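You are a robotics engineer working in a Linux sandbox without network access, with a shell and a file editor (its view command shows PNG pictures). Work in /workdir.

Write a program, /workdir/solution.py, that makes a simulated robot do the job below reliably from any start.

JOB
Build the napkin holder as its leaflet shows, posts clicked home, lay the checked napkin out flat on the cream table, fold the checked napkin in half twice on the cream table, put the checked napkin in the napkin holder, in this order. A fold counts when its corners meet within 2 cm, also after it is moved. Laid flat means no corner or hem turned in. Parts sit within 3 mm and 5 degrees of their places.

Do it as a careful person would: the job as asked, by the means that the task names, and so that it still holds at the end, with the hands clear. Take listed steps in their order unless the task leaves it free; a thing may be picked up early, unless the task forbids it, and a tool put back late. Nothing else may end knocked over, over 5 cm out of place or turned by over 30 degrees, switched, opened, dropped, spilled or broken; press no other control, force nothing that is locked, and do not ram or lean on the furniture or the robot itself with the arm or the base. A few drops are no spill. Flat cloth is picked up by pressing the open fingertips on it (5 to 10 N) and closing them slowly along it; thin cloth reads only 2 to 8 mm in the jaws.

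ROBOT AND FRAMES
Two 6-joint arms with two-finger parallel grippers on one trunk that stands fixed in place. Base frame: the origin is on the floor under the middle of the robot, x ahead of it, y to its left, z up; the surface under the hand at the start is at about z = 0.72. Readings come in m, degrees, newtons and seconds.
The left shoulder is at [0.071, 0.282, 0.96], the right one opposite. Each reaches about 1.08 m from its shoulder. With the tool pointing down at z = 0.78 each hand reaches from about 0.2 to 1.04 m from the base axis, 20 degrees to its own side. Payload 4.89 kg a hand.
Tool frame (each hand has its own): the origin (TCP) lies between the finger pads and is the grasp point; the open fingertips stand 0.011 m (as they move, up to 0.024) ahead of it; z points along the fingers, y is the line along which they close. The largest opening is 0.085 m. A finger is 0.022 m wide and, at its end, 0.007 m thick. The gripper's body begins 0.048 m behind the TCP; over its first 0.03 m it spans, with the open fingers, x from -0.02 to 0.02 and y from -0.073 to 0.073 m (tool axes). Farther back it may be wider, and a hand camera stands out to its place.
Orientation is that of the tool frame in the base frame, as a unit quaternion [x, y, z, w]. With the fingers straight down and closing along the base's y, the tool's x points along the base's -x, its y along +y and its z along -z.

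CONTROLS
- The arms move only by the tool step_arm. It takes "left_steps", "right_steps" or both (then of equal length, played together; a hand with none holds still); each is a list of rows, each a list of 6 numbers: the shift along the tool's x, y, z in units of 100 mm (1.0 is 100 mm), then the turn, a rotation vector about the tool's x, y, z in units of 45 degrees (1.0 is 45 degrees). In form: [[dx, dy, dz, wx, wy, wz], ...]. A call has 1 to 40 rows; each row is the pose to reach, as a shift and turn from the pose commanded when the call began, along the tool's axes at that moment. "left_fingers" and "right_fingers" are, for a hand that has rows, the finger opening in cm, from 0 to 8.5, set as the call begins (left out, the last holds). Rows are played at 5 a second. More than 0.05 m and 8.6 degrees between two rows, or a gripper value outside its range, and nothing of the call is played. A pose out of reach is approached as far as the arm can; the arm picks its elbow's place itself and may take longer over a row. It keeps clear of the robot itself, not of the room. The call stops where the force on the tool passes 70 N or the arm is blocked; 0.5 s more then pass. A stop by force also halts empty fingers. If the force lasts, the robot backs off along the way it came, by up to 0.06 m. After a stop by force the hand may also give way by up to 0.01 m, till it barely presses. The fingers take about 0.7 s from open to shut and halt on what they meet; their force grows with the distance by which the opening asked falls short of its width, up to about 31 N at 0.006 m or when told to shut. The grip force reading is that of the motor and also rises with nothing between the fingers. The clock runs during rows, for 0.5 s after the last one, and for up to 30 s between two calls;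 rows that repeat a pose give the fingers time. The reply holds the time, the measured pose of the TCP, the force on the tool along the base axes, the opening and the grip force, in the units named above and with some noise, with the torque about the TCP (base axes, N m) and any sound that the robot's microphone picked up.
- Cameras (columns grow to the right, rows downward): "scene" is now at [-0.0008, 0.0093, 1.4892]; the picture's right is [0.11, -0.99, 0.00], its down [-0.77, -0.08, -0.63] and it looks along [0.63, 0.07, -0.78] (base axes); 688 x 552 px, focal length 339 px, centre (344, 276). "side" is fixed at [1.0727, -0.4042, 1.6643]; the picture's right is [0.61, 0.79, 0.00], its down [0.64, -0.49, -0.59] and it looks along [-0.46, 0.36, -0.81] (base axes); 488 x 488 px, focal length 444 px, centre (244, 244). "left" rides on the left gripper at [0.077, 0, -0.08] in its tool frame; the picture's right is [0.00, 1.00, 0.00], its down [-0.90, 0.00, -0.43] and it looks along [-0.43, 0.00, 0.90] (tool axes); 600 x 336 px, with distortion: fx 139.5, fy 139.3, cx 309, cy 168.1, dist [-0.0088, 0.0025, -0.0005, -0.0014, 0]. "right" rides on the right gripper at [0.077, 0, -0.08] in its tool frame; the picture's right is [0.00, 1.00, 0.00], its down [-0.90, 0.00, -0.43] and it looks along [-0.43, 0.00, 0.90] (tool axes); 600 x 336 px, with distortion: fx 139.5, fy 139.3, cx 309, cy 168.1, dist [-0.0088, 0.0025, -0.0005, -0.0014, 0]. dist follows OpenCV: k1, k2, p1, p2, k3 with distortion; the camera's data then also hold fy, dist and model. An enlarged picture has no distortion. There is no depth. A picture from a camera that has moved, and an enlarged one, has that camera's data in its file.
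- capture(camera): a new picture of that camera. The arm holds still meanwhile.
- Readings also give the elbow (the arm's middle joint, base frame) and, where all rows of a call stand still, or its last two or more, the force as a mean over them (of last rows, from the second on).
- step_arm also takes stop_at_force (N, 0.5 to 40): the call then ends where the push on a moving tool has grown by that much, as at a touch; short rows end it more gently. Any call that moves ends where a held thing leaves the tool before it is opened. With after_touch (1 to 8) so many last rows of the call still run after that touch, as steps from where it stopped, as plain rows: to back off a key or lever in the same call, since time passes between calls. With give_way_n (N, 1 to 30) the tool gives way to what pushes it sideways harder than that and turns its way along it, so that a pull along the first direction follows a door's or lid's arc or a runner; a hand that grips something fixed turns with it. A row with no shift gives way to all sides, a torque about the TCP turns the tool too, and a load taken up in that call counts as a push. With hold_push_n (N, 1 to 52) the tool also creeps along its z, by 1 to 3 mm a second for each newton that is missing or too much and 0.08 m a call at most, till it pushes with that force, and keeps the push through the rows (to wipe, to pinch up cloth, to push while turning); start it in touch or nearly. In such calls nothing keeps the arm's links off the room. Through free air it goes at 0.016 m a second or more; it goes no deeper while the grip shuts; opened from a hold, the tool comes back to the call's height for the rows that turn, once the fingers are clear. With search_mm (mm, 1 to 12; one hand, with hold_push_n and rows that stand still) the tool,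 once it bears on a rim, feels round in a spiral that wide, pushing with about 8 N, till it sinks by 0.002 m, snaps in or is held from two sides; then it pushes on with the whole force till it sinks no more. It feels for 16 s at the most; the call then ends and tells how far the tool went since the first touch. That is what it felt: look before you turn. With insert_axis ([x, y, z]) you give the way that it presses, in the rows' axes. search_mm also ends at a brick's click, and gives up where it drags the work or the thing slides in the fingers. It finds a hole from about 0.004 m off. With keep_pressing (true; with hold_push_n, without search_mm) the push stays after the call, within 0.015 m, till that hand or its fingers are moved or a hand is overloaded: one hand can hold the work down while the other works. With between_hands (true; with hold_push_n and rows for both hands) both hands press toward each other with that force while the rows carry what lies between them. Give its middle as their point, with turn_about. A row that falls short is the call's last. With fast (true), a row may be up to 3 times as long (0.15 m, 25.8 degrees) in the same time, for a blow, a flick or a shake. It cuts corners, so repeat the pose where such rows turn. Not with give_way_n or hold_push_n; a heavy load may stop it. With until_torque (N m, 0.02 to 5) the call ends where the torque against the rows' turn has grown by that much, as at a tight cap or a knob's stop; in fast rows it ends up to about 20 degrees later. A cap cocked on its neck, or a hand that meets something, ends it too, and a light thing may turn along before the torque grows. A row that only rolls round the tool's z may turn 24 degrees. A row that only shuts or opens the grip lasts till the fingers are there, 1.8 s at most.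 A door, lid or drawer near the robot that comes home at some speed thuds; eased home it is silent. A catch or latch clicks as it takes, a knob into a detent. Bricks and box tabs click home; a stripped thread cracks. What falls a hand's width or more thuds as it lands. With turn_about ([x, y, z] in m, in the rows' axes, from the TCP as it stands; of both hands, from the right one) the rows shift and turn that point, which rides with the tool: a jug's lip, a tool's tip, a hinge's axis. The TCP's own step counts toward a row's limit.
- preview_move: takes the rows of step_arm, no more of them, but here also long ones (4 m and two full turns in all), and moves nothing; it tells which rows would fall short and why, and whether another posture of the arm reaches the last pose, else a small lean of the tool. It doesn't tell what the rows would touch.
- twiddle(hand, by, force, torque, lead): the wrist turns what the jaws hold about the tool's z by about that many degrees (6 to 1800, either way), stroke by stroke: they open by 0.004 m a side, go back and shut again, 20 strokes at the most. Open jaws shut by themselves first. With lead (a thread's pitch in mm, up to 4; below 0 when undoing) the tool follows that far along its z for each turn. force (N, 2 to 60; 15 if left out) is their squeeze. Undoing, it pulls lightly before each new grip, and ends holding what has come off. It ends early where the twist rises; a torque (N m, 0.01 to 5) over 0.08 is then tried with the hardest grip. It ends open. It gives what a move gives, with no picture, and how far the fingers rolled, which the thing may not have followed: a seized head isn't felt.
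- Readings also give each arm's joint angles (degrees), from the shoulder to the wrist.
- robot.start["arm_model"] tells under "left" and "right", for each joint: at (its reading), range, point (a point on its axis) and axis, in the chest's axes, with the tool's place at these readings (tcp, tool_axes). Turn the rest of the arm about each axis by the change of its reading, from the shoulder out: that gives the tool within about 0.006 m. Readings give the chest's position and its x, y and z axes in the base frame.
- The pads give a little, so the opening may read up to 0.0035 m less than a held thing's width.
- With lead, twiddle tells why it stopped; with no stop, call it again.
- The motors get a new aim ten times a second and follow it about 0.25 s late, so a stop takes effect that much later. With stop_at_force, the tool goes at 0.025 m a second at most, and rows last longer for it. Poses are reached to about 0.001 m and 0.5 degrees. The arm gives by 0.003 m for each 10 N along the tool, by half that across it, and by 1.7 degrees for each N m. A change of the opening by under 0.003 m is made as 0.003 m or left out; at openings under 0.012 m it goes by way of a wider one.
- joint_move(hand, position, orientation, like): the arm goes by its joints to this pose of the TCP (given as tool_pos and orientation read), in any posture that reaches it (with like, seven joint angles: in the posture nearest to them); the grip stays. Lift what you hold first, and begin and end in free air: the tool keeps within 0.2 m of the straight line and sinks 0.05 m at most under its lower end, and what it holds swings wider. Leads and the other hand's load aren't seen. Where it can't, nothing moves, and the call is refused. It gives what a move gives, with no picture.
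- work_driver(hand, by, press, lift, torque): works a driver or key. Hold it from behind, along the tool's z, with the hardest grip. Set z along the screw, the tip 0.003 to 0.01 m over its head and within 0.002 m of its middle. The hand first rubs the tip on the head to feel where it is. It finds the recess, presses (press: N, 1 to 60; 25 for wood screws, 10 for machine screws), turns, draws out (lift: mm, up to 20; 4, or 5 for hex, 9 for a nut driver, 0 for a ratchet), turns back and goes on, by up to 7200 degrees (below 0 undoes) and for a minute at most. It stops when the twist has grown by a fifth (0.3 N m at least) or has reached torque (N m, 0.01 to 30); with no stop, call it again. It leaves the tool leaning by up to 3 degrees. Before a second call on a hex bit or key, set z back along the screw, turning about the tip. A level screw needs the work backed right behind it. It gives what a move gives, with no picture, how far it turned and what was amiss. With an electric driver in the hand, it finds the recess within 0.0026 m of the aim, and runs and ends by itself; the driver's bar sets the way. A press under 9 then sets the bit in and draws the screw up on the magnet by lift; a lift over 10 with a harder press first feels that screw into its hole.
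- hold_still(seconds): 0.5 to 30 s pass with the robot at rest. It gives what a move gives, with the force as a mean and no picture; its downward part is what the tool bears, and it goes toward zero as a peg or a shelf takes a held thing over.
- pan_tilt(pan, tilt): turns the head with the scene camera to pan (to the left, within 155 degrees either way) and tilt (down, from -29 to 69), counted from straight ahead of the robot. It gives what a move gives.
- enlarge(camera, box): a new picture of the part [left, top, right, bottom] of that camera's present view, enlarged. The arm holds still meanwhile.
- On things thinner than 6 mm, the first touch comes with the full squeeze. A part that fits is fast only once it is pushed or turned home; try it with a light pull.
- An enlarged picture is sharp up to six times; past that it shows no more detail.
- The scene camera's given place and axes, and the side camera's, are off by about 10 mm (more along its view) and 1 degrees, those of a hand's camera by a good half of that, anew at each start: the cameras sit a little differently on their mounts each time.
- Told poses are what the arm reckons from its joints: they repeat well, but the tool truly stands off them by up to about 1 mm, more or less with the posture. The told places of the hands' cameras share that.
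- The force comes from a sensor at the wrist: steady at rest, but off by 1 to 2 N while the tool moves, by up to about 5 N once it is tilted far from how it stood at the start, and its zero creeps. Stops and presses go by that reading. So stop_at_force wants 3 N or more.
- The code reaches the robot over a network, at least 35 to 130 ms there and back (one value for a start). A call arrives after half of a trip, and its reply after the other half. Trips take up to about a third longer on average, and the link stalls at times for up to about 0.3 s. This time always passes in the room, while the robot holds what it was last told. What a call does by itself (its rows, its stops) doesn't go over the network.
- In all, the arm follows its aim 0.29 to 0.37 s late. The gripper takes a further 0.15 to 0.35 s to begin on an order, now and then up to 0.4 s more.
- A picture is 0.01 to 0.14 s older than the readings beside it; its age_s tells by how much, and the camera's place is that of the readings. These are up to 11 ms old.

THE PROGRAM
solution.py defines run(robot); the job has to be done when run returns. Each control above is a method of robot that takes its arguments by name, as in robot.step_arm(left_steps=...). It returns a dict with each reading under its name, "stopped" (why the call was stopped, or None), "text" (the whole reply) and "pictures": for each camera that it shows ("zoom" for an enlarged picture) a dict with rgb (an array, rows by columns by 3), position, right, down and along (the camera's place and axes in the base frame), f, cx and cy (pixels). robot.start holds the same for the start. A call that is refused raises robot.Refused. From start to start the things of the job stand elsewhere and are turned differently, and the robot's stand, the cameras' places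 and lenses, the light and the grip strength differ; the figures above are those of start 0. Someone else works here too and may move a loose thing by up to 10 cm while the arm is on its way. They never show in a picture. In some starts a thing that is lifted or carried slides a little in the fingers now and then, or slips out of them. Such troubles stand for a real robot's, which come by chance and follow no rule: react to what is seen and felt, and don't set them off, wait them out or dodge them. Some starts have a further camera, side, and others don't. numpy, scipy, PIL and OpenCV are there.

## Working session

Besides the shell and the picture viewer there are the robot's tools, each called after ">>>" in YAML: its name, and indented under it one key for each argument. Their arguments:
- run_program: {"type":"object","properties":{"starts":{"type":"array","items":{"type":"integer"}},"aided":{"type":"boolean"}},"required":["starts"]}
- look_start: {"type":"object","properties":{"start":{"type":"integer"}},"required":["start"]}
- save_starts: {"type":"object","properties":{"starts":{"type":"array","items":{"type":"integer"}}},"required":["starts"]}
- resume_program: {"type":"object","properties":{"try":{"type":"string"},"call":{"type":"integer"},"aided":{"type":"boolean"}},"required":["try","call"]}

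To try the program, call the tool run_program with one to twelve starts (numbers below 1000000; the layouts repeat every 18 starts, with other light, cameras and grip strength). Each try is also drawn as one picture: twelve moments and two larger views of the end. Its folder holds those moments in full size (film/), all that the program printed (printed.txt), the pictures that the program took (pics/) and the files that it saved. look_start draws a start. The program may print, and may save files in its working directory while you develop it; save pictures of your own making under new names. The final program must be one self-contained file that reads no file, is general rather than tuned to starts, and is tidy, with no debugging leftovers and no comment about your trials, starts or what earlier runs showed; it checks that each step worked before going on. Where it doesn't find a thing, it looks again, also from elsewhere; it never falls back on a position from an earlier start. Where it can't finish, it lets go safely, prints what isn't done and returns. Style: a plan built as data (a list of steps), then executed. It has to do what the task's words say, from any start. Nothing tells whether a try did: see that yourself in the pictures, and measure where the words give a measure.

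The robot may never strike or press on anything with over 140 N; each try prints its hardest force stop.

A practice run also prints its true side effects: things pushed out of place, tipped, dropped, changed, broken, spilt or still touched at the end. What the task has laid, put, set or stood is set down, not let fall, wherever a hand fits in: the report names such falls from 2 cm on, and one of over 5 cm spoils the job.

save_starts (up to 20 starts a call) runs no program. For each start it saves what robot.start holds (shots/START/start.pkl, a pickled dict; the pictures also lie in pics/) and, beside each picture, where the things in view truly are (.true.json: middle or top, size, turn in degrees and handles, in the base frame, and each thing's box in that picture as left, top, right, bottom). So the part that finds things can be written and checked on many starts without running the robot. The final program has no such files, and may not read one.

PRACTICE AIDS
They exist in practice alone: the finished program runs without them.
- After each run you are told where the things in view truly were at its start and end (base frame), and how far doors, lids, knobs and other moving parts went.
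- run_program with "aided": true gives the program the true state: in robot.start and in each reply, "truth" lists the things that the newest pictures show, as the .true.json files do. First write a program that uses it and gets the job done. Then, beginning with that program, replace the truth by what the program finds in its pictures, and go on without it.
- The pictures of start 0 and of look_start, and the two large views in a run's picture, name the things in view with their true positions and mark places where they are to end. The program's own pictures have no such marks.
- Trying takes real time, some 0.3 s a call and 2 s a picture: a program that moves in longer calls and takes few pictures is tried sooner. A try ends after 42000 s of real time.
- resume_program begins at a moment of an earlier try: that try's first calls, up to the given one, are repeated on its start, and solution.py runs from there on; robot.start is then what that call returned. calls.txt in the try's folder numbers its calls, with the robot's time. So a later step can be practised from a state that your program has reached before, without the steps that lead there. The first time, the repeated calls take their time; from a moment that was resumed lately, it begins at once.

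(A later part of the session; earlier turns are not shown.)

```bash
cd /workdir && cat src/cloth.py
```

```text
# ---------------------------------------------------------------- a place for the napkin

AHEAD, LEFT = vec(1, 0, 0), vec(0, 1, 0)
SIDES = {"left": 1, "right": -1}


def look_down(bench, middle, distance, half=None):
    """A picture from as straight above the place as either hand's camera can get."""
    options, blocks = [], bench.blocks()
    for hand, yaw, lean in itertools.product(HANDS, (0, 90, -90, 170, -170), range(0, 60, 10)):
        root = bench.rig.arms[hand].root
        axes = turn(direction(heading(middle - root) - 90), lean) @ facing(yaw)
        tool = bench.eyes[hand].aim(middle, distance, axes, 0.07)
        if bench.room(hand, tool, 0.085, blocks) > 0.02:
            options.append((lean + abs(yaw) / 40 + 3 * norm(middle - root), hand, tool))
    if not options:
        raise Trouble("no camera gets over that place")
    _, hand, tool = min(options, key=lambda option: option[0])
    bench.take_over(hand)
    bench.travel(hand, tool, fingers=0.085)
    return bench.eyes[hand].look(None if half is None else area(middle, half, 0))


def map_table(bench):
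    """A plan of the table, and which of its cells are bare or bear only the holder or the napkin."""
    plan = Plan(bench.holder[:3, 3], 0.9, 0.01)
    free = on_holder(bench, plan.grid(), 0.03)
    for y in (-0.35, 0, 0.4):
        view = look_down(bench, at_height(bench.holder[:3, 3] + LEFT * y, TABLE), 0.5)
        maps = colour_maps(view)
        free |= plan.draw(view, maps["table"]) > 0.5
        free |= ndimage.binary_dilation(plan.draw(view, maps["napkin"]) > 0.5, iterations=3)
        dbg(view, 'map')
    return plan, ndimage.binary_closing(free, iterations=2) & (inside(bench.table, plan.grid()) > 0)


def on_holder(bench, points, margin):
    return np.abs(apply(np.linalg.inv(bench.holder), points)[..., :2]).max(-1) < SLAB.half[0] + margin


def strain(bench, spot):
    """How awkward it is for the arms to work on a napkin that is spread out about the spot."""
    total = 0.0
    for hand, side in SIDES.items():
        near, far = (norm(at_height(spot + vec(x, side * SIDE / 2, 0) - bench.rig.arms[hand].root, 0))
                     for x in (-SIDE / 2, SIDE / 2))
        total += (max(0, far - 0.8) / 0.1) ** 2 + (max(0, 0.42 - near) / 0.07) ** 2
    return total + (max(0, 0.52 - spot[0]) / 0.06) ** 2 + (max(0, abs(spot[1]) - 0.12) / 0.1) ** 2


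def make_room(bench):
    """Choose a free spot for the napkin that both hands reach, and slide the holder to the right of it."""
    bench.heap = None
    check_holder(bench)
    plan, free = map_table(bench)
    places, holder = plan.grid(), bench.holder[:3, 3]
    behind = places[~free & (inside(bench.table, places) > 0.04) & (places[..., 0] > bench.back)]
    bench.back_end = behind[:, 1].max(initial=-2.0) + 0.03

    def clear(middle, half):
        low, high = (np.rint(plan.cells(middle + side * vec(*half, 0))).astype(int) for side in (-1, 1))
        return min(low) >= 0 and free[low[0]:high[0] + 1, low[1]:high[1] + 1].mean() > 0.995

    runs = [run for run in np.arange(0, 0.6, 0.01) if clear(holder - LEFT * (run + 0.15), (0.1, 0.03))]
    run = 0.01 * sum(np.isclose(runs, 0.01 * np.arange(len(runs))))
    spots = [spot for spot in places[free] if holder[1] - run < spot[1] - 0.36 and clear(spot, (0.17, 0.21))]
    if not spots:
        raise Trouble("there is no room on the table for the napkin")

    def cost(spot):
        shift = max(0, holder[1] - spot[1] + 0.41)
        return strain(bench, spot) + shift + 40 * max(0, shift - run) + 2 * (not clear(spot, (0.18, 0.24)))

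    bench.spot = min(spots, key=cost)
    shift = min(run, holder[1] - bench.spot[1] + 0.41)
    note('room', bench.spot, 'run', run, 'shift', shift, 'back', bench.back, bench.back_end, 'holder', holder)
    dbg_map(free)
    if shift > 0.02:
        pull_holder(bench, RIGHT_SLAT, -LEFT * shift)


def handy(bench, leeway):
    """The place, within the leeway of the spot, where something smaller than the whole napkin is best reached."""
    return bench.spot + AHEAD * np.clip(min(0.63, bench.back - 0.1) - bench.spot[0], -leeway, leeway)


def see_napkin(bench):
    """The napkin's outline on the table; where it is not all in view, the camera follows it or searches."""
    places = [bench.spot + LEFT * y for y in (0, 0.3, -0.3, -0.6)]
    middle, distance = bench.napkin if bench.napkin is not None else places[1], 0.46

    def allowed(points):
        hidden = (points[..., 0] > bench.back + 0.01) & (points[..., 1] < bench.back_end - 0.03)
        return (inside(bench.table, points) > -0.02) & ~on_holder(bench, points, 0.005) & ~hidden

    for _ in range(6):
        view = look_down(bench, middle, distance, 0.55 * distance)
        napkin, whole = trace(view, middle, allowed)
        dbg_cloth(bench, view, napkin, whole)
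        if whole and norm(napkin.middle - middle) < 0.12:
            bench.napkin = at_height(napkin.middle, TABLE)
            return napkin
        if napkin is None and not places:
            break
        middle = places.pop(0) if napkin is None else at_height(napkin.middle, TABLE)
        distance = min(distance + 0.04, 0.56)
    raise Trouble("the napkin does not show on the table")


# ---------------------------------------------------------------- hands on cloth

def touching(point, axes, opening=0.0):
    """The tool pose whose fingertips stand over the point, with their lowest edge at its height."""
    drop = 0.011 * abs(axes[2, 0]) + (opening / 2 + 0.007) * abs(axes[2, 1])
    return pose(point + UP * drop - axes[:, 2] * tip_reach(opening), axes)


def fingertips(bench, hand):
    return apply(bench.rig.tool(hand), UP * tip_reach(bench.rig.opening(hand)))


def reaching(bench, hand, point, axes, opening=0.0):
    """Like touching, with the tool swung out of these axes as little as the arm needs."""
    arm = bench.rig.arms[hand]
    pivot = direction(heading(point - arm.root) - 90)
    tools = [touching(point, turn(pivot, swing) @ axes, opening) for swing in (0, 10, -10, 20, -20, 30, 40, 50, 60)]
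    return next((tool for tool in tools if arm.margin(tool) > 9), max(tools, key=arm.margin))


def contacts(bench, hand, point, across, yaw, opening):
    """The poses, cheapest first with their cost, that put both fingertips on the table about the point, to close
    along `across`; `yaw` is the turn of the hand that is preferred."""
    found, arm, blocks = [], bench.rig.arms[hand], bench.blocks()[1:]
    for side, tilt in itertools.product((90, -90), (0, 15, -15, 28, -28, 40, -40)):
        axes = facing(heading(across) + side, tilt)
        tool = touching(at_height(point - axes[:, 0] * 0.011 * np.sign(tilt), TABLE), axes, opening)
        if min(bench.room(hand, shifted(tool, shift), 0.06, blocks) for shift in (across * 0.03, -across * 0.03, UP * 0.1)) > 0:
            found.append((abs(tilt) / 20 + (abs(arm.yaw(tool) - yaw) / 100) ** 2 + max(0, 12 - arm.margin(tool)) / 8, tool))
    return sorted(found, key=lambda contact: contact[0])


def apart(bench, tools):
    """The least distance between the two hands and arms in these poses."""
    balls = []
    for hand, tool in tools.items():
        own, joints = hand_balls(0.06), bench.rig.arms[hand].solve(tool)[1]
        links = np.linspace(joints[:-1], joints[1:], 5).reshape(-1, 3)
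        balls.append(np.r_[np.c_[apply(tool, own[:, :3]), own[:, 3]], np.c_[links, np.full(len(links), 0.065)]])
    first, second = balls[0][:, None], balls[1]
    return (np.linalg.norm((first - second)[..., :3], axis=2) - (first + second)[..., 3]).min()


def both_contacts(bench, points, acrosses, opening):
    """The cheapest pair of contacts for the two hands, with their cameras outside, as (cost, tools)."""
    turned = heading(points[0] - points[1]) - 90
    options = [contacts(bench, hand, point, across, turned - 90 * SIDES[hand], opening)[:4]
               for hand, point, across in zip(HANDS, points, acrosses)]
    for left, right in sorted(itertools.product(*options), key=lambda pair: pair[0][0] + pair[1][0]):
        tools = dict(zip(HANDS, (left[1], right[1])))
        if all(apart(bench, {hand: shifted(tools[hand], -across * drag) for hand, across in zip(HANDS, acrosses)}) > 0.012
               for drag in (0, opening / 2)):
            return left[0] + right[0], tools
    return np.inf, None


def hover(bench, tools, opening):
    """Bring one hand or both to 0.1 m over these poses."""
    rig = bench.rig
    if len(tools) == 1:
        bench.take_over(*tools)
    else:
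        across = unit(at_height((tools["left"] - tools["right"])[:3, 3], 0))
        for hand in sorted(HANDS, key=lambda hand: abs(rig.place(hand)[1])):
            waiting = apply(tools[hand], UP * TIP) + across * 0.08 * SIDES[hand] + UP * 0.14
            bench.travel(hand, reaching(bench, hand, waiting, tools[hand][:3, :3]), fingers=opening)
    for hand, tool in tools.items():
        bench.travel(hand, shifted(tool, UP * 0.1), fingers=opening)


def check_unmoved(bench, hand, napkin):
    """Make sure, from close by, that the napkin still lies as it was seen."""
    view, rim = bench.eyes[hand].look(napkin.rim), napkin.rim[::5]
    rim = rim[np.linalg.norm(rim - fingertips(bench, hand), axis=1) < 0.22]
    inward = np.array([unit(napkin.middle - point) for point in rim])
    within, beyond = blueness(view, rim + inward * 0.016), blueness(view, rim - inward * 0.016)
    wrong = np.sum(within < 0.1) + np.sum(beyond > 0.35)
    note('unmoved', wrong, np.isfinite(within).sum())
    if wrong > 0.2 * np.isfinite(within).sum():
        raise Trouble("the napkin is no longer where it was")


def press_on(bench, tools):
    """Lower the fingertips from above these poses till they press on the cloth."""
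    rig = bench.rig
    rig.follow({hand: [shifted(tool, UP * 0.025)] for hand, tool in tools.items()}, speed=0.12)
    rig.follow({hand: [shifted(tool, UP * 0.002)] for hand, tool in tools.items()}, speed=0.025, stop_at_force=6)
    rig.stay(list(tools), 4, hold_push_n=6)


def holding(bench, hand):
    return 0.0007 < bench.rig.opening(hand) < 0.02


def pinch(bench, tools, drags):
    """Pinch the cloth up; while it shuts, each hand moves by its drag."""
    rig = bench.rig
    press_on(bench, tools)
    longest = max(norm(drag) for drag in drags.values())
    rig.follow({hand: [shifted(rig.tool(hand), drags[hand])] for hand in tools}, speed=max(longest / 4, 0.001),
               rest=1, fingers=0, hold_push_n=6)
    note('pinch', [rig.opening(hand) for hand in tools])
    if not all(holding(bench, hand) for hand in tools):
        release(bench, list(tools), 0.06, UP * 0.012, UP * 0.1)
        raise Trouble("the fingers did not catch the cloth")


def release(bench, hands, opening, *shifts):
    """Open the fingers and draw them off the cloth."""
    rig = bench.rig
    rig.stay(hands, 5, fingers=opening)
    rig.follow({hand: [shifted(rig.tool(hand), shift) for shift in shifts] for hand in hands}, speed=0.1)


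def carry(bench, stops, speed):
    """Move the cloth through the stops, each a tool pose by hand."""
    reply = bench.rig.follow({hand: [stop[hand] for stop in stops] for hand in stops[0]}, speed=speed)
    if reply["stopped"] or not all(holding(bench, hand) for hand in stops[0]):
        raise Trouble("the cloth has slipped from the fingers")


def leaning(way, degrees):
    """The turn that swings the fingertips back against that way."""
    return turn(direction(heading(way) + 90), degrees)


def abreast(bench, middle, half, bearing, axes, opening=0.0):
    """Poses for hands that hold the cloth at `half` from the middle, on a line of that bearing; `axes` is by hand."""
    flare = (len(axes) - 1) * max(0, 0.095 - half) * 330
    return {hand: reaching(bench, hand, middle + direction(bearing) * half * SIDES[hand],
                           leaning(direction(bearing), flare * SIDES[hand]) @ axes[hand], opening) for hand in axes}


def held_line(bench, hands):
    """The middle, on the table, of what the hands hold, half their distance and the bearing of the line between."""
    first, last = (at_height(fingertips(bench, hand), TABLE) for hand in (hands[0], hands[-1]))
    return (first + last) / 2, norm(first - last) / 2, heading(first - last)


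def put_cloth_down(bench):
    """Lay whatever cloth the hands still hold on the free spot, and let go."""
    rig = bench.rig
    hands = [hand for hand in HANDS if holding(bench, hand)]
    if not hands:
        return
    for hand in set(HANDS) - set(hands):
        rig.nudge(hand, UP * 0.08)
        bench.park(hand)
    middle, half, bearing = held_line(bench, hands)
    axes, height = {hand: facing(rig.arms[hand].yaw(rig.tool(hand))) for hand in hands}, 0.42
    stops = [abreast(bench, place, half, bearing, axes, 0.06) for place in
             (middle + UP * height, bench.spot + vec(-0.12, 0, height), bench.spot + vec(0.08, 0, 0.025))]
    for stop in stops:
        rig.follow({hand: [stop[hand]] for hand in hands}, speed=0.15)
    release(bench, hands, 0.06, UP * 0.12)
    bench.napkin, bench.trail, bench.folds = bench.spot, -AHEAD, 0


# ---------------------------------------------------------------- laying the napkin out flat

BITE = 0.055


def bites(bench, napkin, inset):
    """Where the fingers could pinch a tip of the outline, as (merit, tip, middle of the fingers, way out)."""
    found = []
    for (tip, out, sharpness), skew in itertools.product(napkin.tips(), (0, 30, -30)):
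        point = tip - out * inset
        out = turn(UP, skew) @ out
        point = point - out * BITE / 2
        while inside(bench.table, point + out * BITE / 2) < 0.012 and norm(point - tip) < 0.1:
            point = point - out * 0.005
        if napkin.depth(point - out * (BITE / 2 + 0.005))[0] > 0.004:
            trailing = 0 if bench.trail is None else ramp((tip - napkin.middle) @ bench.trail, -0.1, 0.2)
            found.append((sharpness + trailing + 2 * norm(tip - napkin.middle) - abs(skew) / 150, tip, point, out))
    return sorted(found, key=lambda bite: -bite[0])


def best_pair(bench, napkin, choices):
    """The two bites that most look like the ends of one hem, as (merit, tools, ways out)."""
    pairs, best, hemness = [], (-np.inf, None, None), {}
    for left, right in itertools.permutations(choices[:18], 2):
        chord, key = left[1] - right[1], (*left[1], *right[1])
        if abs(heading(chord) - 90) < 70 and 0.13 < norm(chord) < SIDE + 0.025:
            hemness[key] = hemness.get(key) or napkin.hemness(left[1], right[1])
            pairs.append((left[0] + right[0] + 1.5 * hemness[key] + 3 * norm(chord), left, right))
    for merit, left, right in sorted(pairs, key=lambda pair: -pair[0]):
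        if merit > best[0]:
            cost, tools = both_contacts(bench, (left[2], right[2]), (left[3], right[3]), BITE)
            best = max(best, (merit - 0.15 * cost, tools, dict(zip(HANDS, (left[3], right[3])))), key=lambda b: b[0])
    return best


def spread_with_one_hand(bench, choices):
    """Hang the napkin from one tip, which untangles it, and draw it out across the table."""
    options = [(0.3 * cost - merit, hand, tool, out) for merit, _, point, out in choices[:3] for hand in HANDS
               for cost, tool in contacts(bench, hand, point, out, 0, BITE)[:1]]
    if not options:
        raise Trouble("no hand reaches the napkin")
    _, hand, tool, out = min(options, key=lambda option: option[0])
    dbg_plan('one', {hand: tool})
    hover(bench, {hand: tool}, BITE)
    pinch(bench, {hand: tool}, {hand: -out * BITE / 2})
    way, start = -LEFT * SIDES[hand], held_line(bench, [hand])[0]
    middle = handy(bench, 0.04)
    axes = facing(bench.rig.arms[hand].yaw(tool))
    carry(bench, [{hand: reaching(bench, hand, start + UP * z, axes)} for z in (0.15, 0.3, 0.46)], 0.15)
    carry(bench, [{hand: reaching(bench, hand, middle + way * s + UP * z, facing(0), 0.06)}
                  for s, z in ((-0.23, 0.46), (-0.23, 0.39), (0.16, 0.04), (0.2, 0.018))], 0.15)
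    release(bench, [hand], 0.06, UP * 0.12)
    bench.napkin, bench.trail = middle, -way


def spread_with_both_hands(bench, tools, outs):
    """Hang the napkin taut between the hands and draw it onto the table, away from the robot."""
    rig, spot = bench.rig, bench.spot
    dbg_plan('two', tools)
    hover(bench, tools, BITE)
    pinch(bench, tools, {hand: -outs[hand] * BITE / 2 for hand in HANDS})
    start, half, bearing = held_line(bench, HANDS)
    yaws = {hand: rig.arms[hand].yaw(tools[hand]) for hand in HANDS}
    end = spot + AHEAD * 0.105
    hang = vec(max(end[0] - 0.4, 0.22), end[1], TABLE)
    above = vec(max(hang[0], spot[0] - 0.1), end[1], TABLE)

    def lifted(share, z):
        axes = {hand: facing(yaw + share * (-90 * SIDES[hand] - yaw)) for hand, yaw in yaws.items()}
        return abreast(bench, start + share * (above - start) + UP * z, half, bearing + share * (90 - bearing), axes)

    carry(bench, [lifted(0, 0.06), lifted(0.3, 0.2), lifted(0.65, 0.33), lifted(1, 0.41)], 0.15)
    rig.follow({hand: [shifted(rig.tool(hand), LEFT * side * max(0.17 - half, 0.01))] for hand, side in SIDES.items()},
               speed=0.025, stop_at_force=3)
    half = max(half, held_line(bench, HANDS)[1] - 0.004)
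    note('span', round(2 * half, 3))
    way = ((0, 0.41, 90), (0, 0.32, 90), (0.25, 0.25, 85), (0.5, 0.175, 75), (0.7, 0.115, 65), (0.9, 0.05, 55), (1, 0.008, 45))
    carry(bench, [abreast(bench, hang + share * (end - hang) + UP * z, half, 90,
                          {hand: facing(-yaw * side) for hand, side in SIDES.items()}, 0.06 * share) for share, z, yaw in way], 0.15)
    release(bench, HANDS, 0.06, UP * 0.12)
    bench.napkin, bench.trail = spot, -AHEAD


def spread(bench, napkin, first):
    """Take the napkin up by its tips and lay it out anew; it takes deeper bites where the fingers miss."""
    choices = bites(bench, napkin, 0.02 if first else 0.013)
    _, tools, outs = (0, None, None) if first else best_pair(bench, napkin, choices)
    if tools is None:
        spread_with_one_hand(bench, choices)
    else:
        spread_with_both_hands(bench, tools, outs)


def sweep(bench, napkin, gap, point, out):
    """Smooth the cloth out to the point: one fingertip holds it down while the other strokes outward."""
    rig, narrow, wide = bench.rig, 0.014, 0.084
    point = point + (napkin.corners.mean(0) - point - out * (out @ (napkin.corners.mean(0) - point))) * 0.06
    farthest = np.clip(2 * gap + 0.012, 0.068, 0.17)
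    for back in np.linspace(farthest, 0.068, 1 + int(np.ceil((farthest - 0.075) / 0.05))):
        start = point - out * (back - narrow / 2)
        options = [(cost + 2 * (rig.place(hand)[2] > TABLE + 0.2), hand, tool) for hand in HANDS
                   for cost, tool in contacts(bench, hand, start + out * 0.02, out, rig.arms[hand].yaw(rig.tool(hand)), narrow)[:1]]
        if not options:
            return
        _, hand, tool = min(options, key=lambda option: option[0])
        tool = shifted(tool, -out * 0.02)
        dbg_plan('sweep', {hand: tool})
        bench.take_over(hand)
        bench.travel(hand, shifted(tool, UP * 0.06), fingers=narrow)
        press_on(bench, {hand: tool})
        rig.nudge(hand, out * (wide - narrow) / 2, speed=0.015, fingers=wide, hold_push_n=6)
        rig.nudge(hand, UP * 0.06, speed=0.12)


def smooth(bench, napkin):
    """Sweep out what is turned in on top, for as long as that helps; the corners are always swept."""
    swept = False
    for _ in range(4):
        if not napkin.roughly_square or napkin.flat and swept:
            break
        gaps, chosen = napkin.gaps(), []
        for gap in sorted(gaps, key=lambda gap: -gap[0]):
            if gap[0] > 0.009 and all(norm(gap[1] - other[1]) > 0.1 for other in chosen):
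                chosen.append(gap)
        if not swept:
            chosen += [gap for gap in gaps[:4] if all(norm(gap[1] - other[1]) > 0.02 for other in chosen)]
        for gap in sorted(chosen, key=lambda gap: gap[1][1] < napkin.middle[1]):
            sweep(bench, napkin, *gap)
        before, napkin, swept = napkin, see_napkin(bench), True
        if napkin.share < before.share + 0.004 and not before.flat:
            break
    return napkin


def lay_flat(bench):
    """Spread and smooth the napkin, round by round, till its whole square shows."""
    bench.folds, napkin = 0, see_napkin(bench)
    for _ in range(12):
        napkin = smooth(bench, napkin)
        if napkin.flat and inside(bench.table, napkin.rim).min() > 0 and fold_line(bench, napkin) is not None:
            return
        try:
            spread(bench, napkin, bench.trail is None)
        except Trouble as trouble:
            note('TROUBLE', trouble)
            put_cloth_down(bench)
        napkin = see_napkin(bench)
    raise Trouble("the napkin does not come flat")


# ---------------------------------------------------------------- folding it and putting it away

FOLD_BITE = 0.06


def fold_line(bench, napkin):
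    """Poses for the two hands near the ends of the napkin's middle line, or None."""
    corners = napkin.corners
    k = int(np.argmax((corners + np.roll(corners, -1, 0))[:, 1]))
    hems = [(corners[(k + i) % 4], corners[(k + i + 1) % 4]) for i in (0, 2)]
    ends = [(first + second) / 2 for first, second in hems]
    inward = unit(ends[1] - ends[0]) * 0.03
    return both_contacts(bench, (ends[0] + inward, ends[1] - inward), [unit(b - a) for a, b in hems], FOLD_BITE)[1]


def fold(bench, napkin, tools, middle, way):
    """Pinch up the napkin's middle line, so that its halves hang together, and lay it down that way about `middle`."""
    rig, hands = bench.rig, list(tools)
    dbg_plan('fold', tools)
    hover(bench, tools, FOLD_BITE)
    check_unmoved(bench, hands[0], napkin)
    pinch(bench, tools, {hand: np.zeros(3) for hand in hands})
    bench.folds = -1
    start, half, bearing = held_line(bench, hands)
    yaws = {hand: rig.arms[hand].yaw(tools[hand]) for hand in hands}
    carry(bench, [abreast(bench, start + UP * 0.19, half, bearing, {hand: facing(yaw) for hand, yaw in yaws.items()})], 0.12)
    axes = {hand: facing(yaw + wrap(heading(way) + 90 - yaw, 180)) for hand, yaw in yaws.items()}
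    carry(bench, [abreast(bench, middle + way * s + UP * z, half, 90, {hand: leaning(way, lean) @ axes[hand] for hand in hands})
                  for s, z, lean in ((-0.11, 0.19, 0), (-0.11, 0.16, 0), (-0.09, 0.125, 0), (0.02, 0.028, 20), (0.05, 0.008, 35))], 0.1)
    release(bench, hands, 0.02, way * 0.035 + UP * 0.02, way * 0.05 + UP * 0.1)
    bench.napkin, bench.trail = middle, -way


def fold_once(bench):
    napkin = see_napkin(bench)
    tools = fold_line(bench, napkin) if napkin.flat else None
    if tools is None:
        bench.folds = -1
        raise Trouble("the napkin no longer lies flat within reach")
    fold(bench, napkin, tools, handy(bench, 0.06) + AHEAD * 0.02, -AHEAD)
    if not see_napkin(bench).measures(SIDE, SIDE / 2):
        raise Trouble("the halves do not meet")
    bench.folds = 1


def fold_again(bench):
    napkin = see_napkin(bench)
    middle, long, _ = napkin.box()
    options = contacts(bench, "right", middle, unit(long), 0, FOLD_BITE) if napkin.measures(SIDE, SIDE / 2) else []
    if not options:
        bench.folds = -1
        raise Trouble("the napkin no longer lies folded within reach")
    fold(bench, napkin, {"right": options[0][1]}, handy(bench, 0.06), -LEFT)
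    if not see_napkin(bench).measures(SIDE / 2, SIDE / 2):
        raise Trouble("the quarters do not meet")
    bench.folds = 2


def scoop(bench, napkin):
    """Take the folded napkin by its last fold, with one finger slid underneath so that all layers are held."""
    rig, opening = bench.rig, 0.04
    middle, *sides = napkin.box()
    side = max(sides, key=lambda side: abs(side[1]))
    out = -unit(side) * np.sign(side[1])
    edge = napkin.rim[np.argmin(np.linalg.norm(napkin.rim - middle - out * norm(side) / 2, axis=1))]
    axes = leaning(out, 48) @ facing(heading(out) + 90)
    low = axes[:, 1] * -np.sign(axes[2, 1])

    def lower_finger(outside, height):
        point = at_height(edge + out * outside, TABLE + height)
        return pose(point - low * (opening / 2 + 0.007) - axes[:, 2] * tip_reach(opening), axes)

    if bench.room("right", lower_finger(0.03, 0.002), opening, bench.blocks()[1:]) < 0:
        bench.folds = -1
        raise Trouble("the hand can't get under the napkin's fold")
    hover(bench, {"right": lower_finger(0.03, 0)}, opening)
    check_unmoved(bench, "right", napkin)
    rig.move("right", lower_finger(0.03, 0.008), speed=0.1)
    rig.nudge("right", -UP * 0.015, speed=0.02, stop_at_force=3)
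    height = rig.place("right")[2] - lower_finger(0, 0)[2, 3] + 0.001
    rig.move("right", lower_finger(-0.014, height), speed=0.03)
    rig.stay("right", 4, fingers=0)
    note('scoop', round(height * 1000, 1), rig.opening("right"))
    if not holding(bench, "right"):
        release(bench, ["right"], opening, out * 0.04 + UP * 0.01, out * 0.04 + UP * 0.1)
        raise Trouble("the fingers did not catch the fold")
    return out


def see_into_holder(bench):
    """The outline of the napkin in the holder, or None."""
    view = look_down(bench, bench.holder[:3, 3], 0.36, 0.17)
    napkin, _ = trace(view, bench.holder[:3, 3], lambda points: on_holder(bench, points, 0.08), PLATE_TOP + 0.008)
    dbg_cloth(bench, view, napkin, True)
    return napkin


def put_away(bench):
    """Carry the folded napkin over to the holder and lay it in."""
    check_holder(bench, "right")
    napkin = see_napkin(bench)
    if not napkin.measures(SIDE / 2, SIDE / 2):
        bench.folds = -1
        raise Trouble("the napkin no longer lies folded")
    out = scoop(bench, napkin)
    bench.folds = -1

    def stops(origin, way, steps):
        return [{"right": reaching(bench, "right", origin + way * s + UP * z, leaning(way, lean) @ facing(heading(way) + 90))}
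                for s, z, lean in steps]

    carry(bench, stops(held_line(bench, ["right"])[0], out, ((-0.03, 0.06, 35), (-0.11, 0.19, 0), (-0.11, 0.25, 0))), 0.1)
    way = -bench.holder[:3, 1]
    carry(bench, stops(bench.holder[:3, 3], way, ((-0.075, 0.24, 0), (-0.075, 0.155, 0), (-0.06, 0.125, 0),
                                                  (0.04, 0.04, 15), (0.063, 0.018, 22))), 0.1)
    release(bench, ["right"], 0.02, way * 0.018 + UP * 0.045, way * 0.018 + UP * 0.12)
    napkin = see_into_holder(bench)
    if napkin is None or not on_holder(bench, napkin.rim, -0.018).all():
        raise Trouble("the napkin does not lie in the holder")
```

```bash
cd /workdir && cat src/outline.py
```

```text
# ---------------------------------------------------------------- the napkin's outline

SIDE, CHECK = 0.331, 0.083
Mark = collections.namedtuple("Mark", "place out corner")


class Outline:
    """The napkin as it lies, seen from above: `mask` and `stripes` are maps on the plan."""

    def __init__(self, plan, mask, stripes):
        contours, _ = cv2.findContours(mask.astype(np.uint8), cv2.RETR_EXTERNAL, cv2.CHAIN_APPROX_NONE)
        rim = ndimage.gaussian_filter1d(plan.places(max(contours, key=len)[:, 0, ::-1]), 1.0, axis=0, mode="wrap")
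        along = np.cumsum(np.linalg.norm(rim - np.roll(rim, 1, 0), axis=1))
        self.rim = np.column_stack([np.interp(np.arange(along[0], along[-1], 0.002), along, v) for v in rim.T])
        self.plan, self.mask, self.stripes = plan, mask, stripes & mask
        self.middle = plan.places(np.argwhere(mask).mean(0))
        self.share = mask.sum() * plan.cell ** 2 / SIDE ** 2
        self.depths = (ndimage.distance_transform_edt(mask) - ndimage.distance_transform_edt(~mask)) * plan.cell

    def depth(self, points):
        """How far the points lie inside the outline."""
        return ndimage.map_coordinates(self.depths, self.plan.cells(np.atleast_2d(points)).T, order=1, mode="nearest")

    def tips(self):
        """The outline's sharp points, as (place, way out, sharpness from 0 to 1)."""
        before, after = (np.roll(self.rim, shift, 0) - self.rim for shift in (18, -18))
        angles = np.abs(wrap(np.degrees(np.arctan2(before[:, 1], before[:, 0]) - np.arctan2(after[:, 1], after[:, 0]))))
        sharp = (angles == ndimage.minimum_filter1d(angles, 21, mode="wrap")) & (angles < 150)
        sharp &= self.depth(self.rim + (before + after) / 2) > 0
        return [(self.rim[k], -unit(unit(before[k]) + unit(after[k])), float(ramp(angles[k], 150, 100)))
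                for k in np.flatnonzero(sharp)]

    def crossings(self):
        """Where two stripes cross, each with the four ways in which the stripes lead off, in turn."""
        stripes, angles = cv2.GaussianBlur(self.stripes.astype(np.float32), (0, 0), 0.8), np.arange(0, 180, 6)
        runs = []
        for angle in angles:
            kernel = np.zeros((27, 27), np.float32)
            np.add.at(kernel, tuple(np.rint(13 + np.outer(direction(angle)[:2], np.linspace(-13, 13, 53))).astype(int)), 1 / 53)
            runs.append(cv2.filter2D(stripes, -1, kernel))
        pairs = list(itertools.product(range(15), range(11, 20)))
        both = functools.reduce(np.maximum, (np.minimum(runs[k], runs[(k + j) % 30]) for k, j in pairs))
        found = []
        for cell in np.argwhere((both > 0.6) & (both == ndimage.maximum_filter(both, 15))):
            here = ndimage.gaussian_filter1d([run[tuple(cell)] for run in runs], 1, mode="wrap")
            k, j = max(pairs, key=lambda pair: here[pair[0]] * here[sum(pair) % 30])
            found.append((self.plan.places(cell), [direction(6 * k + 6 * j * (n % 2) + 180 * (n // 2)) for n in range(4)]))
        return found

    def hem_point(self, crossing, way):
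        """The end of the stripe that leads off that way, if it meets the rim one check farther on, as at a hem."""
        steps = np.arange(0, CHECK + 0.014, 0.002)
        rays = [crossing + np.outer(steps, turn(UP, skew) @ way) for skew in range(-12, 13, 3)]
        shown = [self.stripes[tuple(np.rint(self.plan.cells(ray[5:33])).astype(int).T)].mean() for ray in rays]
        ray = rays[int(np.argmax(ndimage.gaussian_filter1d(shown, 1)))]
        outside = np.flatnonzero(self.depth(ray) < 0)
        return ray[outside[0]] if max(shown) > 0.7 and len(outside) and steps[outside[0]] > CHECK - 0.012 else None

    def marks(self):
        """The true corners and the points of true hems that lie on the rim."""
        found = []
        for crossing, ways in self.crossings():
            ends = [self.hem_point(crossing, way) for way in ways]
            for end, following in zip(ends, ends[1:] + ends[:1]):
                if end is not None:
                    found.append(Mark(end, unit(end - crossing), False))
                    if following is not None:
                        found.append(Mark(end + following - crossing, unit(end + following - 2 * crossing), True))
        return found

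    def band(self, angle):
        """The middle of the napkin along that heading if its hems ran across it, and how well the stripes agree."""
        normal = direction(angle)
        rim = (self.rim - self.middle) @ normal
        stripes = (self.plan.places(np.argwhere(self.stripes)) - self.middle) @ normal
        spare = (SIDE - np.ptp(rim)) / 2
        middles = (rim.max() + rim.min()) / 2 + np.linspace(-1, 1, 41) * max(spare, 0)

        def near(values, line):
            return np.exp(-((values - middles[:, None] - line) / 0.005) ** 2).sum(1)

        scores = sum(near(stripes, k * CHECK) for k in (-1, 0, 1)) + sum(near(rim, k * SIDE / 2) for k in (-1, 1))
        return scores.max() * ramp(spare, -0.02, -0.003), angle, middles[scores.argmax()]

    def corners(self):
        """Where the four corners would be, in turn, if nothing were turned in."""
        first = max(self.band(angle) for angle in np.arange(0, 180, 1.5))
        first = max(self.band(first[1] + angle) for angle in np.arange(-1, 1.1, 0.5))
        second = max(self.band(first[1] + 90 + angle) for angle in np.arange(-8, 8.1, 0.5))
        normals = np.array([direction(first[1]), direction(second[1]), UP])
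        return np.array([self.middle + np.linalg.solve(normals, (first[2] + a * SIDE / 2, second[2] + b * SIDE / 2, 0))
                         for a, b in ((1, 1), (-1, 1), (-1, -1), (1, -1))])

    def gaps(self):
        """Points along the hems' proper places, corners first, as (distance from the cloth, point, way out)."""
        centre, found = self.corners.mean(0), []
        for share, (corner, following) in itertools.product(np.arange(8) / 8, zip(self.corners, np.roll(self.corners, -1, 0))):
            point = corner + share * (following - corner)
            out = unit((corner + following) / 2 - centre) if share else unit(corner - centre)
            nearest = self.rim[np.linalg.norm(self.rim - point, axis=1).argmin()]
            found.append((-self.depth(point)[0], point, unit(out * 0.008 + point - nearest)))
        return found

    @property
    def roughly_square(self):
        return self.share > 0.72 and inside(self.corners, self.rim).min() > -0.022

    @property
    def flat(self):
        return self.share > 0.95 and max(gap for gap, _, _ in self.gaps()) < 0.012

    def box(self):
        """The middle of the smallest rectangle around the outline and its two sides as vectors, the longer first."""
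        corners = self.plan.places(cv2.boxPoints(cv2.minAreaRect(self.plan.cells(self.rim).astype(np.float32))))
        return corners.mean(0), *sorted((corners[1] - corners[0], corners[2] - corners[1]), key=norm, reverse=True)

    def measures(self, length, width):
        """Is it a rectangle of about that size?"""
        _, long, short = self.box()
        return (-0.022 < norm(long) - length < 0.02 and -0.022 < norm(short) - width < 0.02
                and self.share * SIDE ** 2 > 0.85 * norm(long) * norm(short))


def blueness(view, points):
    """How much bluer than the table the points look; NaN where they are out of the picture or behind the fingers."""
    red, _, blue = untinted(view)
    rays = (points - view.place) @ view.fingers[0][1][:3, :3]
    return np.where(-rays[..., 0] < 0.65 * rays[..., 2], view.sample(view.project(points), blue - red), np.nan)


def trace(view, middle, allowed, height=TABLE):
    """The napkin's outline, or None, and whether all of it shows. `allowed` tells at which points it may lie."""
    plan = Plan(middle, 0.45, 0.002, height + 0.003)
    places = plan.grid()
    blue = blueness(view, places)
    shown = np.isfinite(blue)
    blue = np.where(shown & allowed(places), blue, 0)
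    core = ndimage.binary_opening(blue > 0.42, iterations=2)
    labels, count = ndimage.label(ndimage.binary_dilation(core, iterations=5))
    if not count:
        return None, False
    near = labels == 1 + ndimage.sum(core, labels, range(1, count + 1)).argmax()
    mask = ndimage.binary_fill_holes(ndimage.binary_closing(near & (blue > 0.15), iterations=2))
    mask = ndimage.binary_opening(mask)
    if mask.sum() * plan.cell ** 2 < 0.004:
        return None, False
    red = plan.draw(view, view.logs[..., 0])
    stripes = cv2.morphologyEx(np.nan_to_num(red), cv2.MORPH_TOPHAT, np.ones((7, 7))) > 0.25
    return Outline(plan, mask, stripes), bool(ndimage.binary_erosion(shown, iterations=3)[mask].all())
```

```bash
cd /workdir && cat src/core.py src/eye.py
```

```text
import collections
import functools
import itertools
import re

import cv2
import numpy as np
from scipy import ndimage, optimize
from scipy.spatial.transform import Rotation

HANDS = ("left", "right")
TABLE = 0.72
UP = np.array([0.0, 0.0, 1.0])
DOWN = np.diag([-1.0, 1.0, -1.0])
TIP = 0.024


class Trouble(Exception):
    """A step did not work out."""


# ---------------------------------------------------------------- geometry

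def vec(*values):
    return np.array(values, float)


def norm(v):
    return float(np.linalg.norm(v))


def unit(v):
    return np.asarray(v, float) / max(norm(v), 1e-12)


def at_height(p, z):
    return vec(p[0], p[1], z)


def heading(v):
    return float(np.degrees(np.arctan2(v[1], v[0])))


def direction(degrees):
    return vec(np.cos(np.radians(degrees)), np.sin(np.radians(degrees)), 0)


def wrap(degrees, period=360.0):
    return (degrees + period / 2) % period - period / 2


def rotation(rotvec):
    return cv2.Rodrigues(np.asarray(rotvec, float))[0]


def turn(axis, degrees):
    return rotation(unit(axis) * np.radians(degrees))


def pose(position, axes=None):
    frame = np.eye(4)
    frame[:3, 3] = position
    if axes is not None:
        frame[:3, :3] = axes
    return frame


def shifted(frame, shift):
    return pose(frame[:3, 3] + shift, frame[:3, :3])


def apply(frame, points):
    return np.asarray(points) @ frame[:3, :3].T + frame[:3, 3]


def facing(yaw, tilt=0.0, lean=0.0):
    """Tool axes: fingers down and the camera's back towards `yaw`; `tilt` swings the fingertips
    forward about the closing line, `lean` swings them to the left."""
    return turn(UP, yaw) @ turn((1, 0, 0), lean) @ turn((0, 1, 0), -tilt) @ DOWN


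def swing_and_yaw(axes):
    pivot = np.cross(-UP, axes[:, 2])
    swing = unit(pivot) * np.arctan2(norm(pivot), -axes[2, 2])
    return swing, heading(-(rotation(-swing) @ axes)[:, 0])


# ---------------------------------------------------------------- the arms

class Arm:
    """Closed-form inverse kinematics of one arm, elbow up, from the robot's own arm model."""

    def __init__(self, name, start):
        model = start["arm_model"][name]
        points = np.array(model["point"]) + start["chest position"]
        across = unit(model["axis"][1])
        flat = [p - across * (p @ across) for p in points]
        self.mirror = vec(1, -1 if name == "left" else 1, 1)
        self.root = points[0]
        self.upper, self.fore = norm(flat[3] - flat[1]), norm(flat[4] - flat[3])
        self.side = abs((points[5] - points[0]) @ across)
        self.wrist = abs((points[6] - points[5]) @ unit(model["axis"][5]))
        self.hand = abs((np.array(model["tcp"]) - model["point"][5]) @ unit(model["axis"][6]))
        self.limits = np.delete(np.array(model["range"]), 2, 0)

    def solve(self, frame):
        """Joint angles and the places of shoulder, elbow, forearm's end and two wrist joints."""
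        x, z = frame[:3, 0] * self.mirror, frame[:3, 2] * self.mirror
        centre = (frame[:3, 3] - self.root) * self.mirror - z * self.hand
        if np.hypot(*centre[:2]) < self.side + 0.05:
            return None
        pan = heading(centre) - np.degrees(np.arcsin(self.side / np.hypot(*centre[:2])))
        out, across = direction(pan), direction(pan + 90)
        link = unit(np.cross(z, across))
        end = centre - link * self.wrist - across * self.side
        bend = (end @ end - self.upper ** 2 - self.fore ** 2) / (2 * self.upper * self.fore)
        if abs(bend) >= 1:
            return None
        elbow = np.arccos(bend)
        lift = np.arctan2(end @ out, end[2]) - np.arctan2(self.fore * np.sin(elbow), self.upper + self.fore * bend)
        pitch = np.degrees(lift + elbow) - wrap(np.degrees(np.arctan2(link @ out, link[2])) - 90)
        roll = np.degrees(np.arctan2(np.cross(x, link) @ z, -x @ link))
        angles = vec(pan, np.degrees(lift), np.degrees(elbow), pitch, np.degrees(np.arccos(z @ across)), roll)
        knee = self.upper * (out * np.sin(lift) + UP * np.cos(lift))
        places = np.array([across * self.side, knee, end, end + across * self.side, centre])
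        return angles, places * self.mirror + self.root

    def margin(self, frame):
        """Degrees left to the nearest joint limit or singular posture; below 0 if out of reach."""
        solution = self.solve(frame)
        if solution is None:
            return -90.0
        q = solution[0]
        return float(min((q - self.limits[:, 0]).min(), (self.limits[:, 1] - q).min(),
                         q[2] - 10, q[4] - 20, 160 - q[4]))

    def yaw(self, frame):
        """The tool's yaw, counted so that a straight change of it keeps the last joint in range."""
        yaw = swing_and_yaw(frame[:3, :3])[1]
        solution = self.solve(frame)
        rough = heading(frame[:3, 3] - self.root) if solution is None else \
            (solution[0][0] - solution[0][5]) * self.mirror[1]
        return rough + wrap(yaw - rough)

    def line(self, begin, end):
        """The pose as a function of the share of the way, and the turn in degrees."""
        swings = [swing_and_yaw(f[:3, :3])[0] for f in (begin, end)]
        yaws = [self.yaw(f) for f in (begin, end)]

        def between(s):
            axes = rotation(swings[0] + s * (swings[1] - swings[0])) @ facing(yaws[0] + s * (yaws[1] - yaws[0]))
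            return pose(begin[:3, 3] + s * (end[:3, 3] - begin[:3, 3]), axes)

        stops = [between(s)[:3, :3] for s in np.linspace(0, 1, 5)]
        return between, 4 * max(np.degrees(Rotation.from_matrix(a.T @ b).magnitude())
                                for a, b in zip(stops, stops[1:]))


class Rig:
    """The robot's calls, in poses of the base frame."""

    def __init__(self, robot):
        self.robot = robot
        self.state, self.snaps = dict(robot.start), 0
        self.arms = {hand: Arm(hand, robot.start) for hand in HANDS}

    def call(self, name, **arguments):
        reply = getattr(self.robot, name)(**arguments)
        self.state.update(reply)
        self.snaps += bool(re.search(r"heard:.*(snap|click)", reply["text"]))
        return reply

    def tool(self, hand):
        return pose(self.state[hand + "_tool_pos"], Rotation.from_quat(self.state[hand + "_orientation"]).as_matrix())

    def place(self, hand):
        return np.array(self.state[hand + "_tool_pos"])

    def force(self, hand):
        return np.array(self.state[hand + "_ft_force"])

    def opening(self, hand):
        return self.state[hand + "_opening"]

    def rows(self, paths, speed):
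        """Cut the hands' paths, which have equally many stops, into rows that they play together."""
        rows = {hand: [] for hand in paths}
        last = {hand: self.tool(hand) for hand in paths}
        for stops in zip(*paths.values()):
            goal = dict(zip(paths, stops))
            lines = {hand: self.arms[hand].line(last[hand], goal[hand]) for hand in paths}
            count = max(max(norm(goal[h][:3, 3] - last[h][:3, 3]) * 5 / speed, lines[h][1] / 8.2) for h in paths)
            count = max(1, int(np.ceil(count - 0.02)))
            for hand in paths:
                rows[hand] += [lines[hand][0](k / count) for k in range(1, count + 1)]
            last = goal
        return rows

    def follow(self, paths, speed=0.24, fingers=None, rest=0, **options):
        """Move along straight pieces at `speed` (m/s); `fingers` is an opening in m."""
        rows = self.rows(paths, speed)
        rows = {hand: frames + frames[-1:] * rest for hand, frames in rows.items()}
        origin = {hand: self.tool(hand) for hand in paths}
        for first in range(0, len(next(iter(rows.values()))), 40):
            arguments = dict(options)
            for hand, frames in rows.items():
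                steps = [np.linalg.inv(origin[hand]) @ frame for frame in frames[first:first + 40]]
                arguments[hand + "_steps"] = [
                    np.r_[s[:3, 3] * 10, Rotation.from_matrix(s[:3, :3]).as_rotvec() * 4 / np.pi].tolist()
                    for s in steps]
                origin[hand] = origin[hand] @ steps[-1]
                if fingers is not None:
                    arguments[hand + "_fingers"] = 100 * float(fingers)
            reply = self.call("step_arm", **arguments)
            if reply["stopped"]:
                break
        return reply

    def move(self, hand, *stops, **options):
        return self.follow({hand: stops}, **options)

    def nudge(self, hand, shift, **options):
        return self.move(hand, shifted(self.tool(hand), shift), **options)

    def stay(self, hands, rows=2, fingers=None, **options):
        for hand in [hands] if isinstance(hands, str) else hands:
            options[hand + "_steps"] = [[0.0] * 6] * rows
            if fingers is not None:
                options[hand + "_fingers"] = 100 * float(fingers)
        return self.call("step_arm", **options)


# ---------------------------------------------------------------- pictures

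class View:
    """An undistorted picture; `frame` holds the camera's place and its right, down and along axes."""

    def __init__(self, picture, trim=np.eye(4), white=None):
        self.rgb, self.white = picture["rgb"], white
        self.told = camera_frame(picture)
        self.frame = self.told @ trim
        self.f, self.centre = picture["f"], vec(picture["cx"], picture["cy"]) - 0.5
        self.logs = np.log(cv2.GaussianBlur(self.rgb.astype(np.float32), (0, 0), 0.7) + 12)
        self.fingers = []

    @property
    def place(self):
        return self.frame[:3, 3]

    def project(self, points):
        local = (np.asarray(points) - self.place) @ self.frame[:3, :3]
        return self.centre + self.f * local[..., :2] / np.maximum(local[..., 2:], 1e-4)

    def scale(self, points):
        """Pixels to the metre at these points."""
        return self.f / np.maximum((points - self.place) @ self.frame[:3, 2], 0.02)

    def sample(self, pixels, image=None):
        """Colours at the pixels; NaN outside the picture."""
        image = self.rgb.astype(np.float32) if image is None else image
        grid = pixels.astype(np.float32).reshape(len(pixels), -1, 2)
        colours = cv2.remap(image, grid, None, cv2.INTER_LINEAR, borderValue=(np.nan,) * 3)
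        return colours.reshape(pixels.shape[:-1] + image.shape[2:])


def camera_frame(picture):
    axes = np.column_stack([picture["right"], picture["down"], picture["along"]])
    return pose(picture["position"], Rotation.from_matrix(axes).as_matrix())


class Eye:
    """The camera on one hand; `trim` corrects its told place and `white` is the table's tint in it."""

    def __init__(self, rig, hand):
        self.rig, self.hand = rig, hand
        self.lens = View(rig.robot.start["pictures"][hand])
        self.mount = np.linalg.inv(rig.tool(hand)) @ self.lens.told
        self.trim, self.white = np.eye(4), None

    def look(self, points=None):
        """An enlarged picture that takes in the points as far as it can, or else the whole view."""
        tool, size = self.rig.tool(self.hand), vec(*self.lens.rgb.shape[1::-1])
        low, high = vec(0, 0), size
        if points is not None:
            self.lens.frame = tool @ self.mount @ self.trim
            pixels = self.lens.project(points).clip(0, size)
            low, high = pixels.min(0), pixels.max(0)
        half = np.maximum((high - low) / 2, 24)
        middle = ((low + high) / 2).clip(half, size - half)
        box = np.r_[np.floor(middle - half), np.ceil(middle + half)].astype(int).tolist()
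        picture = self.rig.call("enlarge", camera=self.hand, box=box)["pictures"]["zoom"]
        # The camera's place is reckoned from the tool's reading, so that the two can't disagree.
        place = self.rig.place(self.hand) + camera_frame(picture)[:3, :3] @ self.mount[:3, :3].T @ self.mount[:3, 3]
        view = View({**picture, "position": place}, self.trim, self.white)
        view.fingers = [(fingers_shape(round(self.rig.opening(self.hand), 3)), tool)]
        if self.white is None:
            view.white = self.white = table_white(view)
        return view

    def aim(self, target, distance, axes, slope=0.2):
        """The tool pose with these axes whose camera sees the target, at that slope towards the fingers."""
        return pose(target - axes @ (unit((-slope, 0, 1)) * distance + self.mount[:3, 3]), axes)
```

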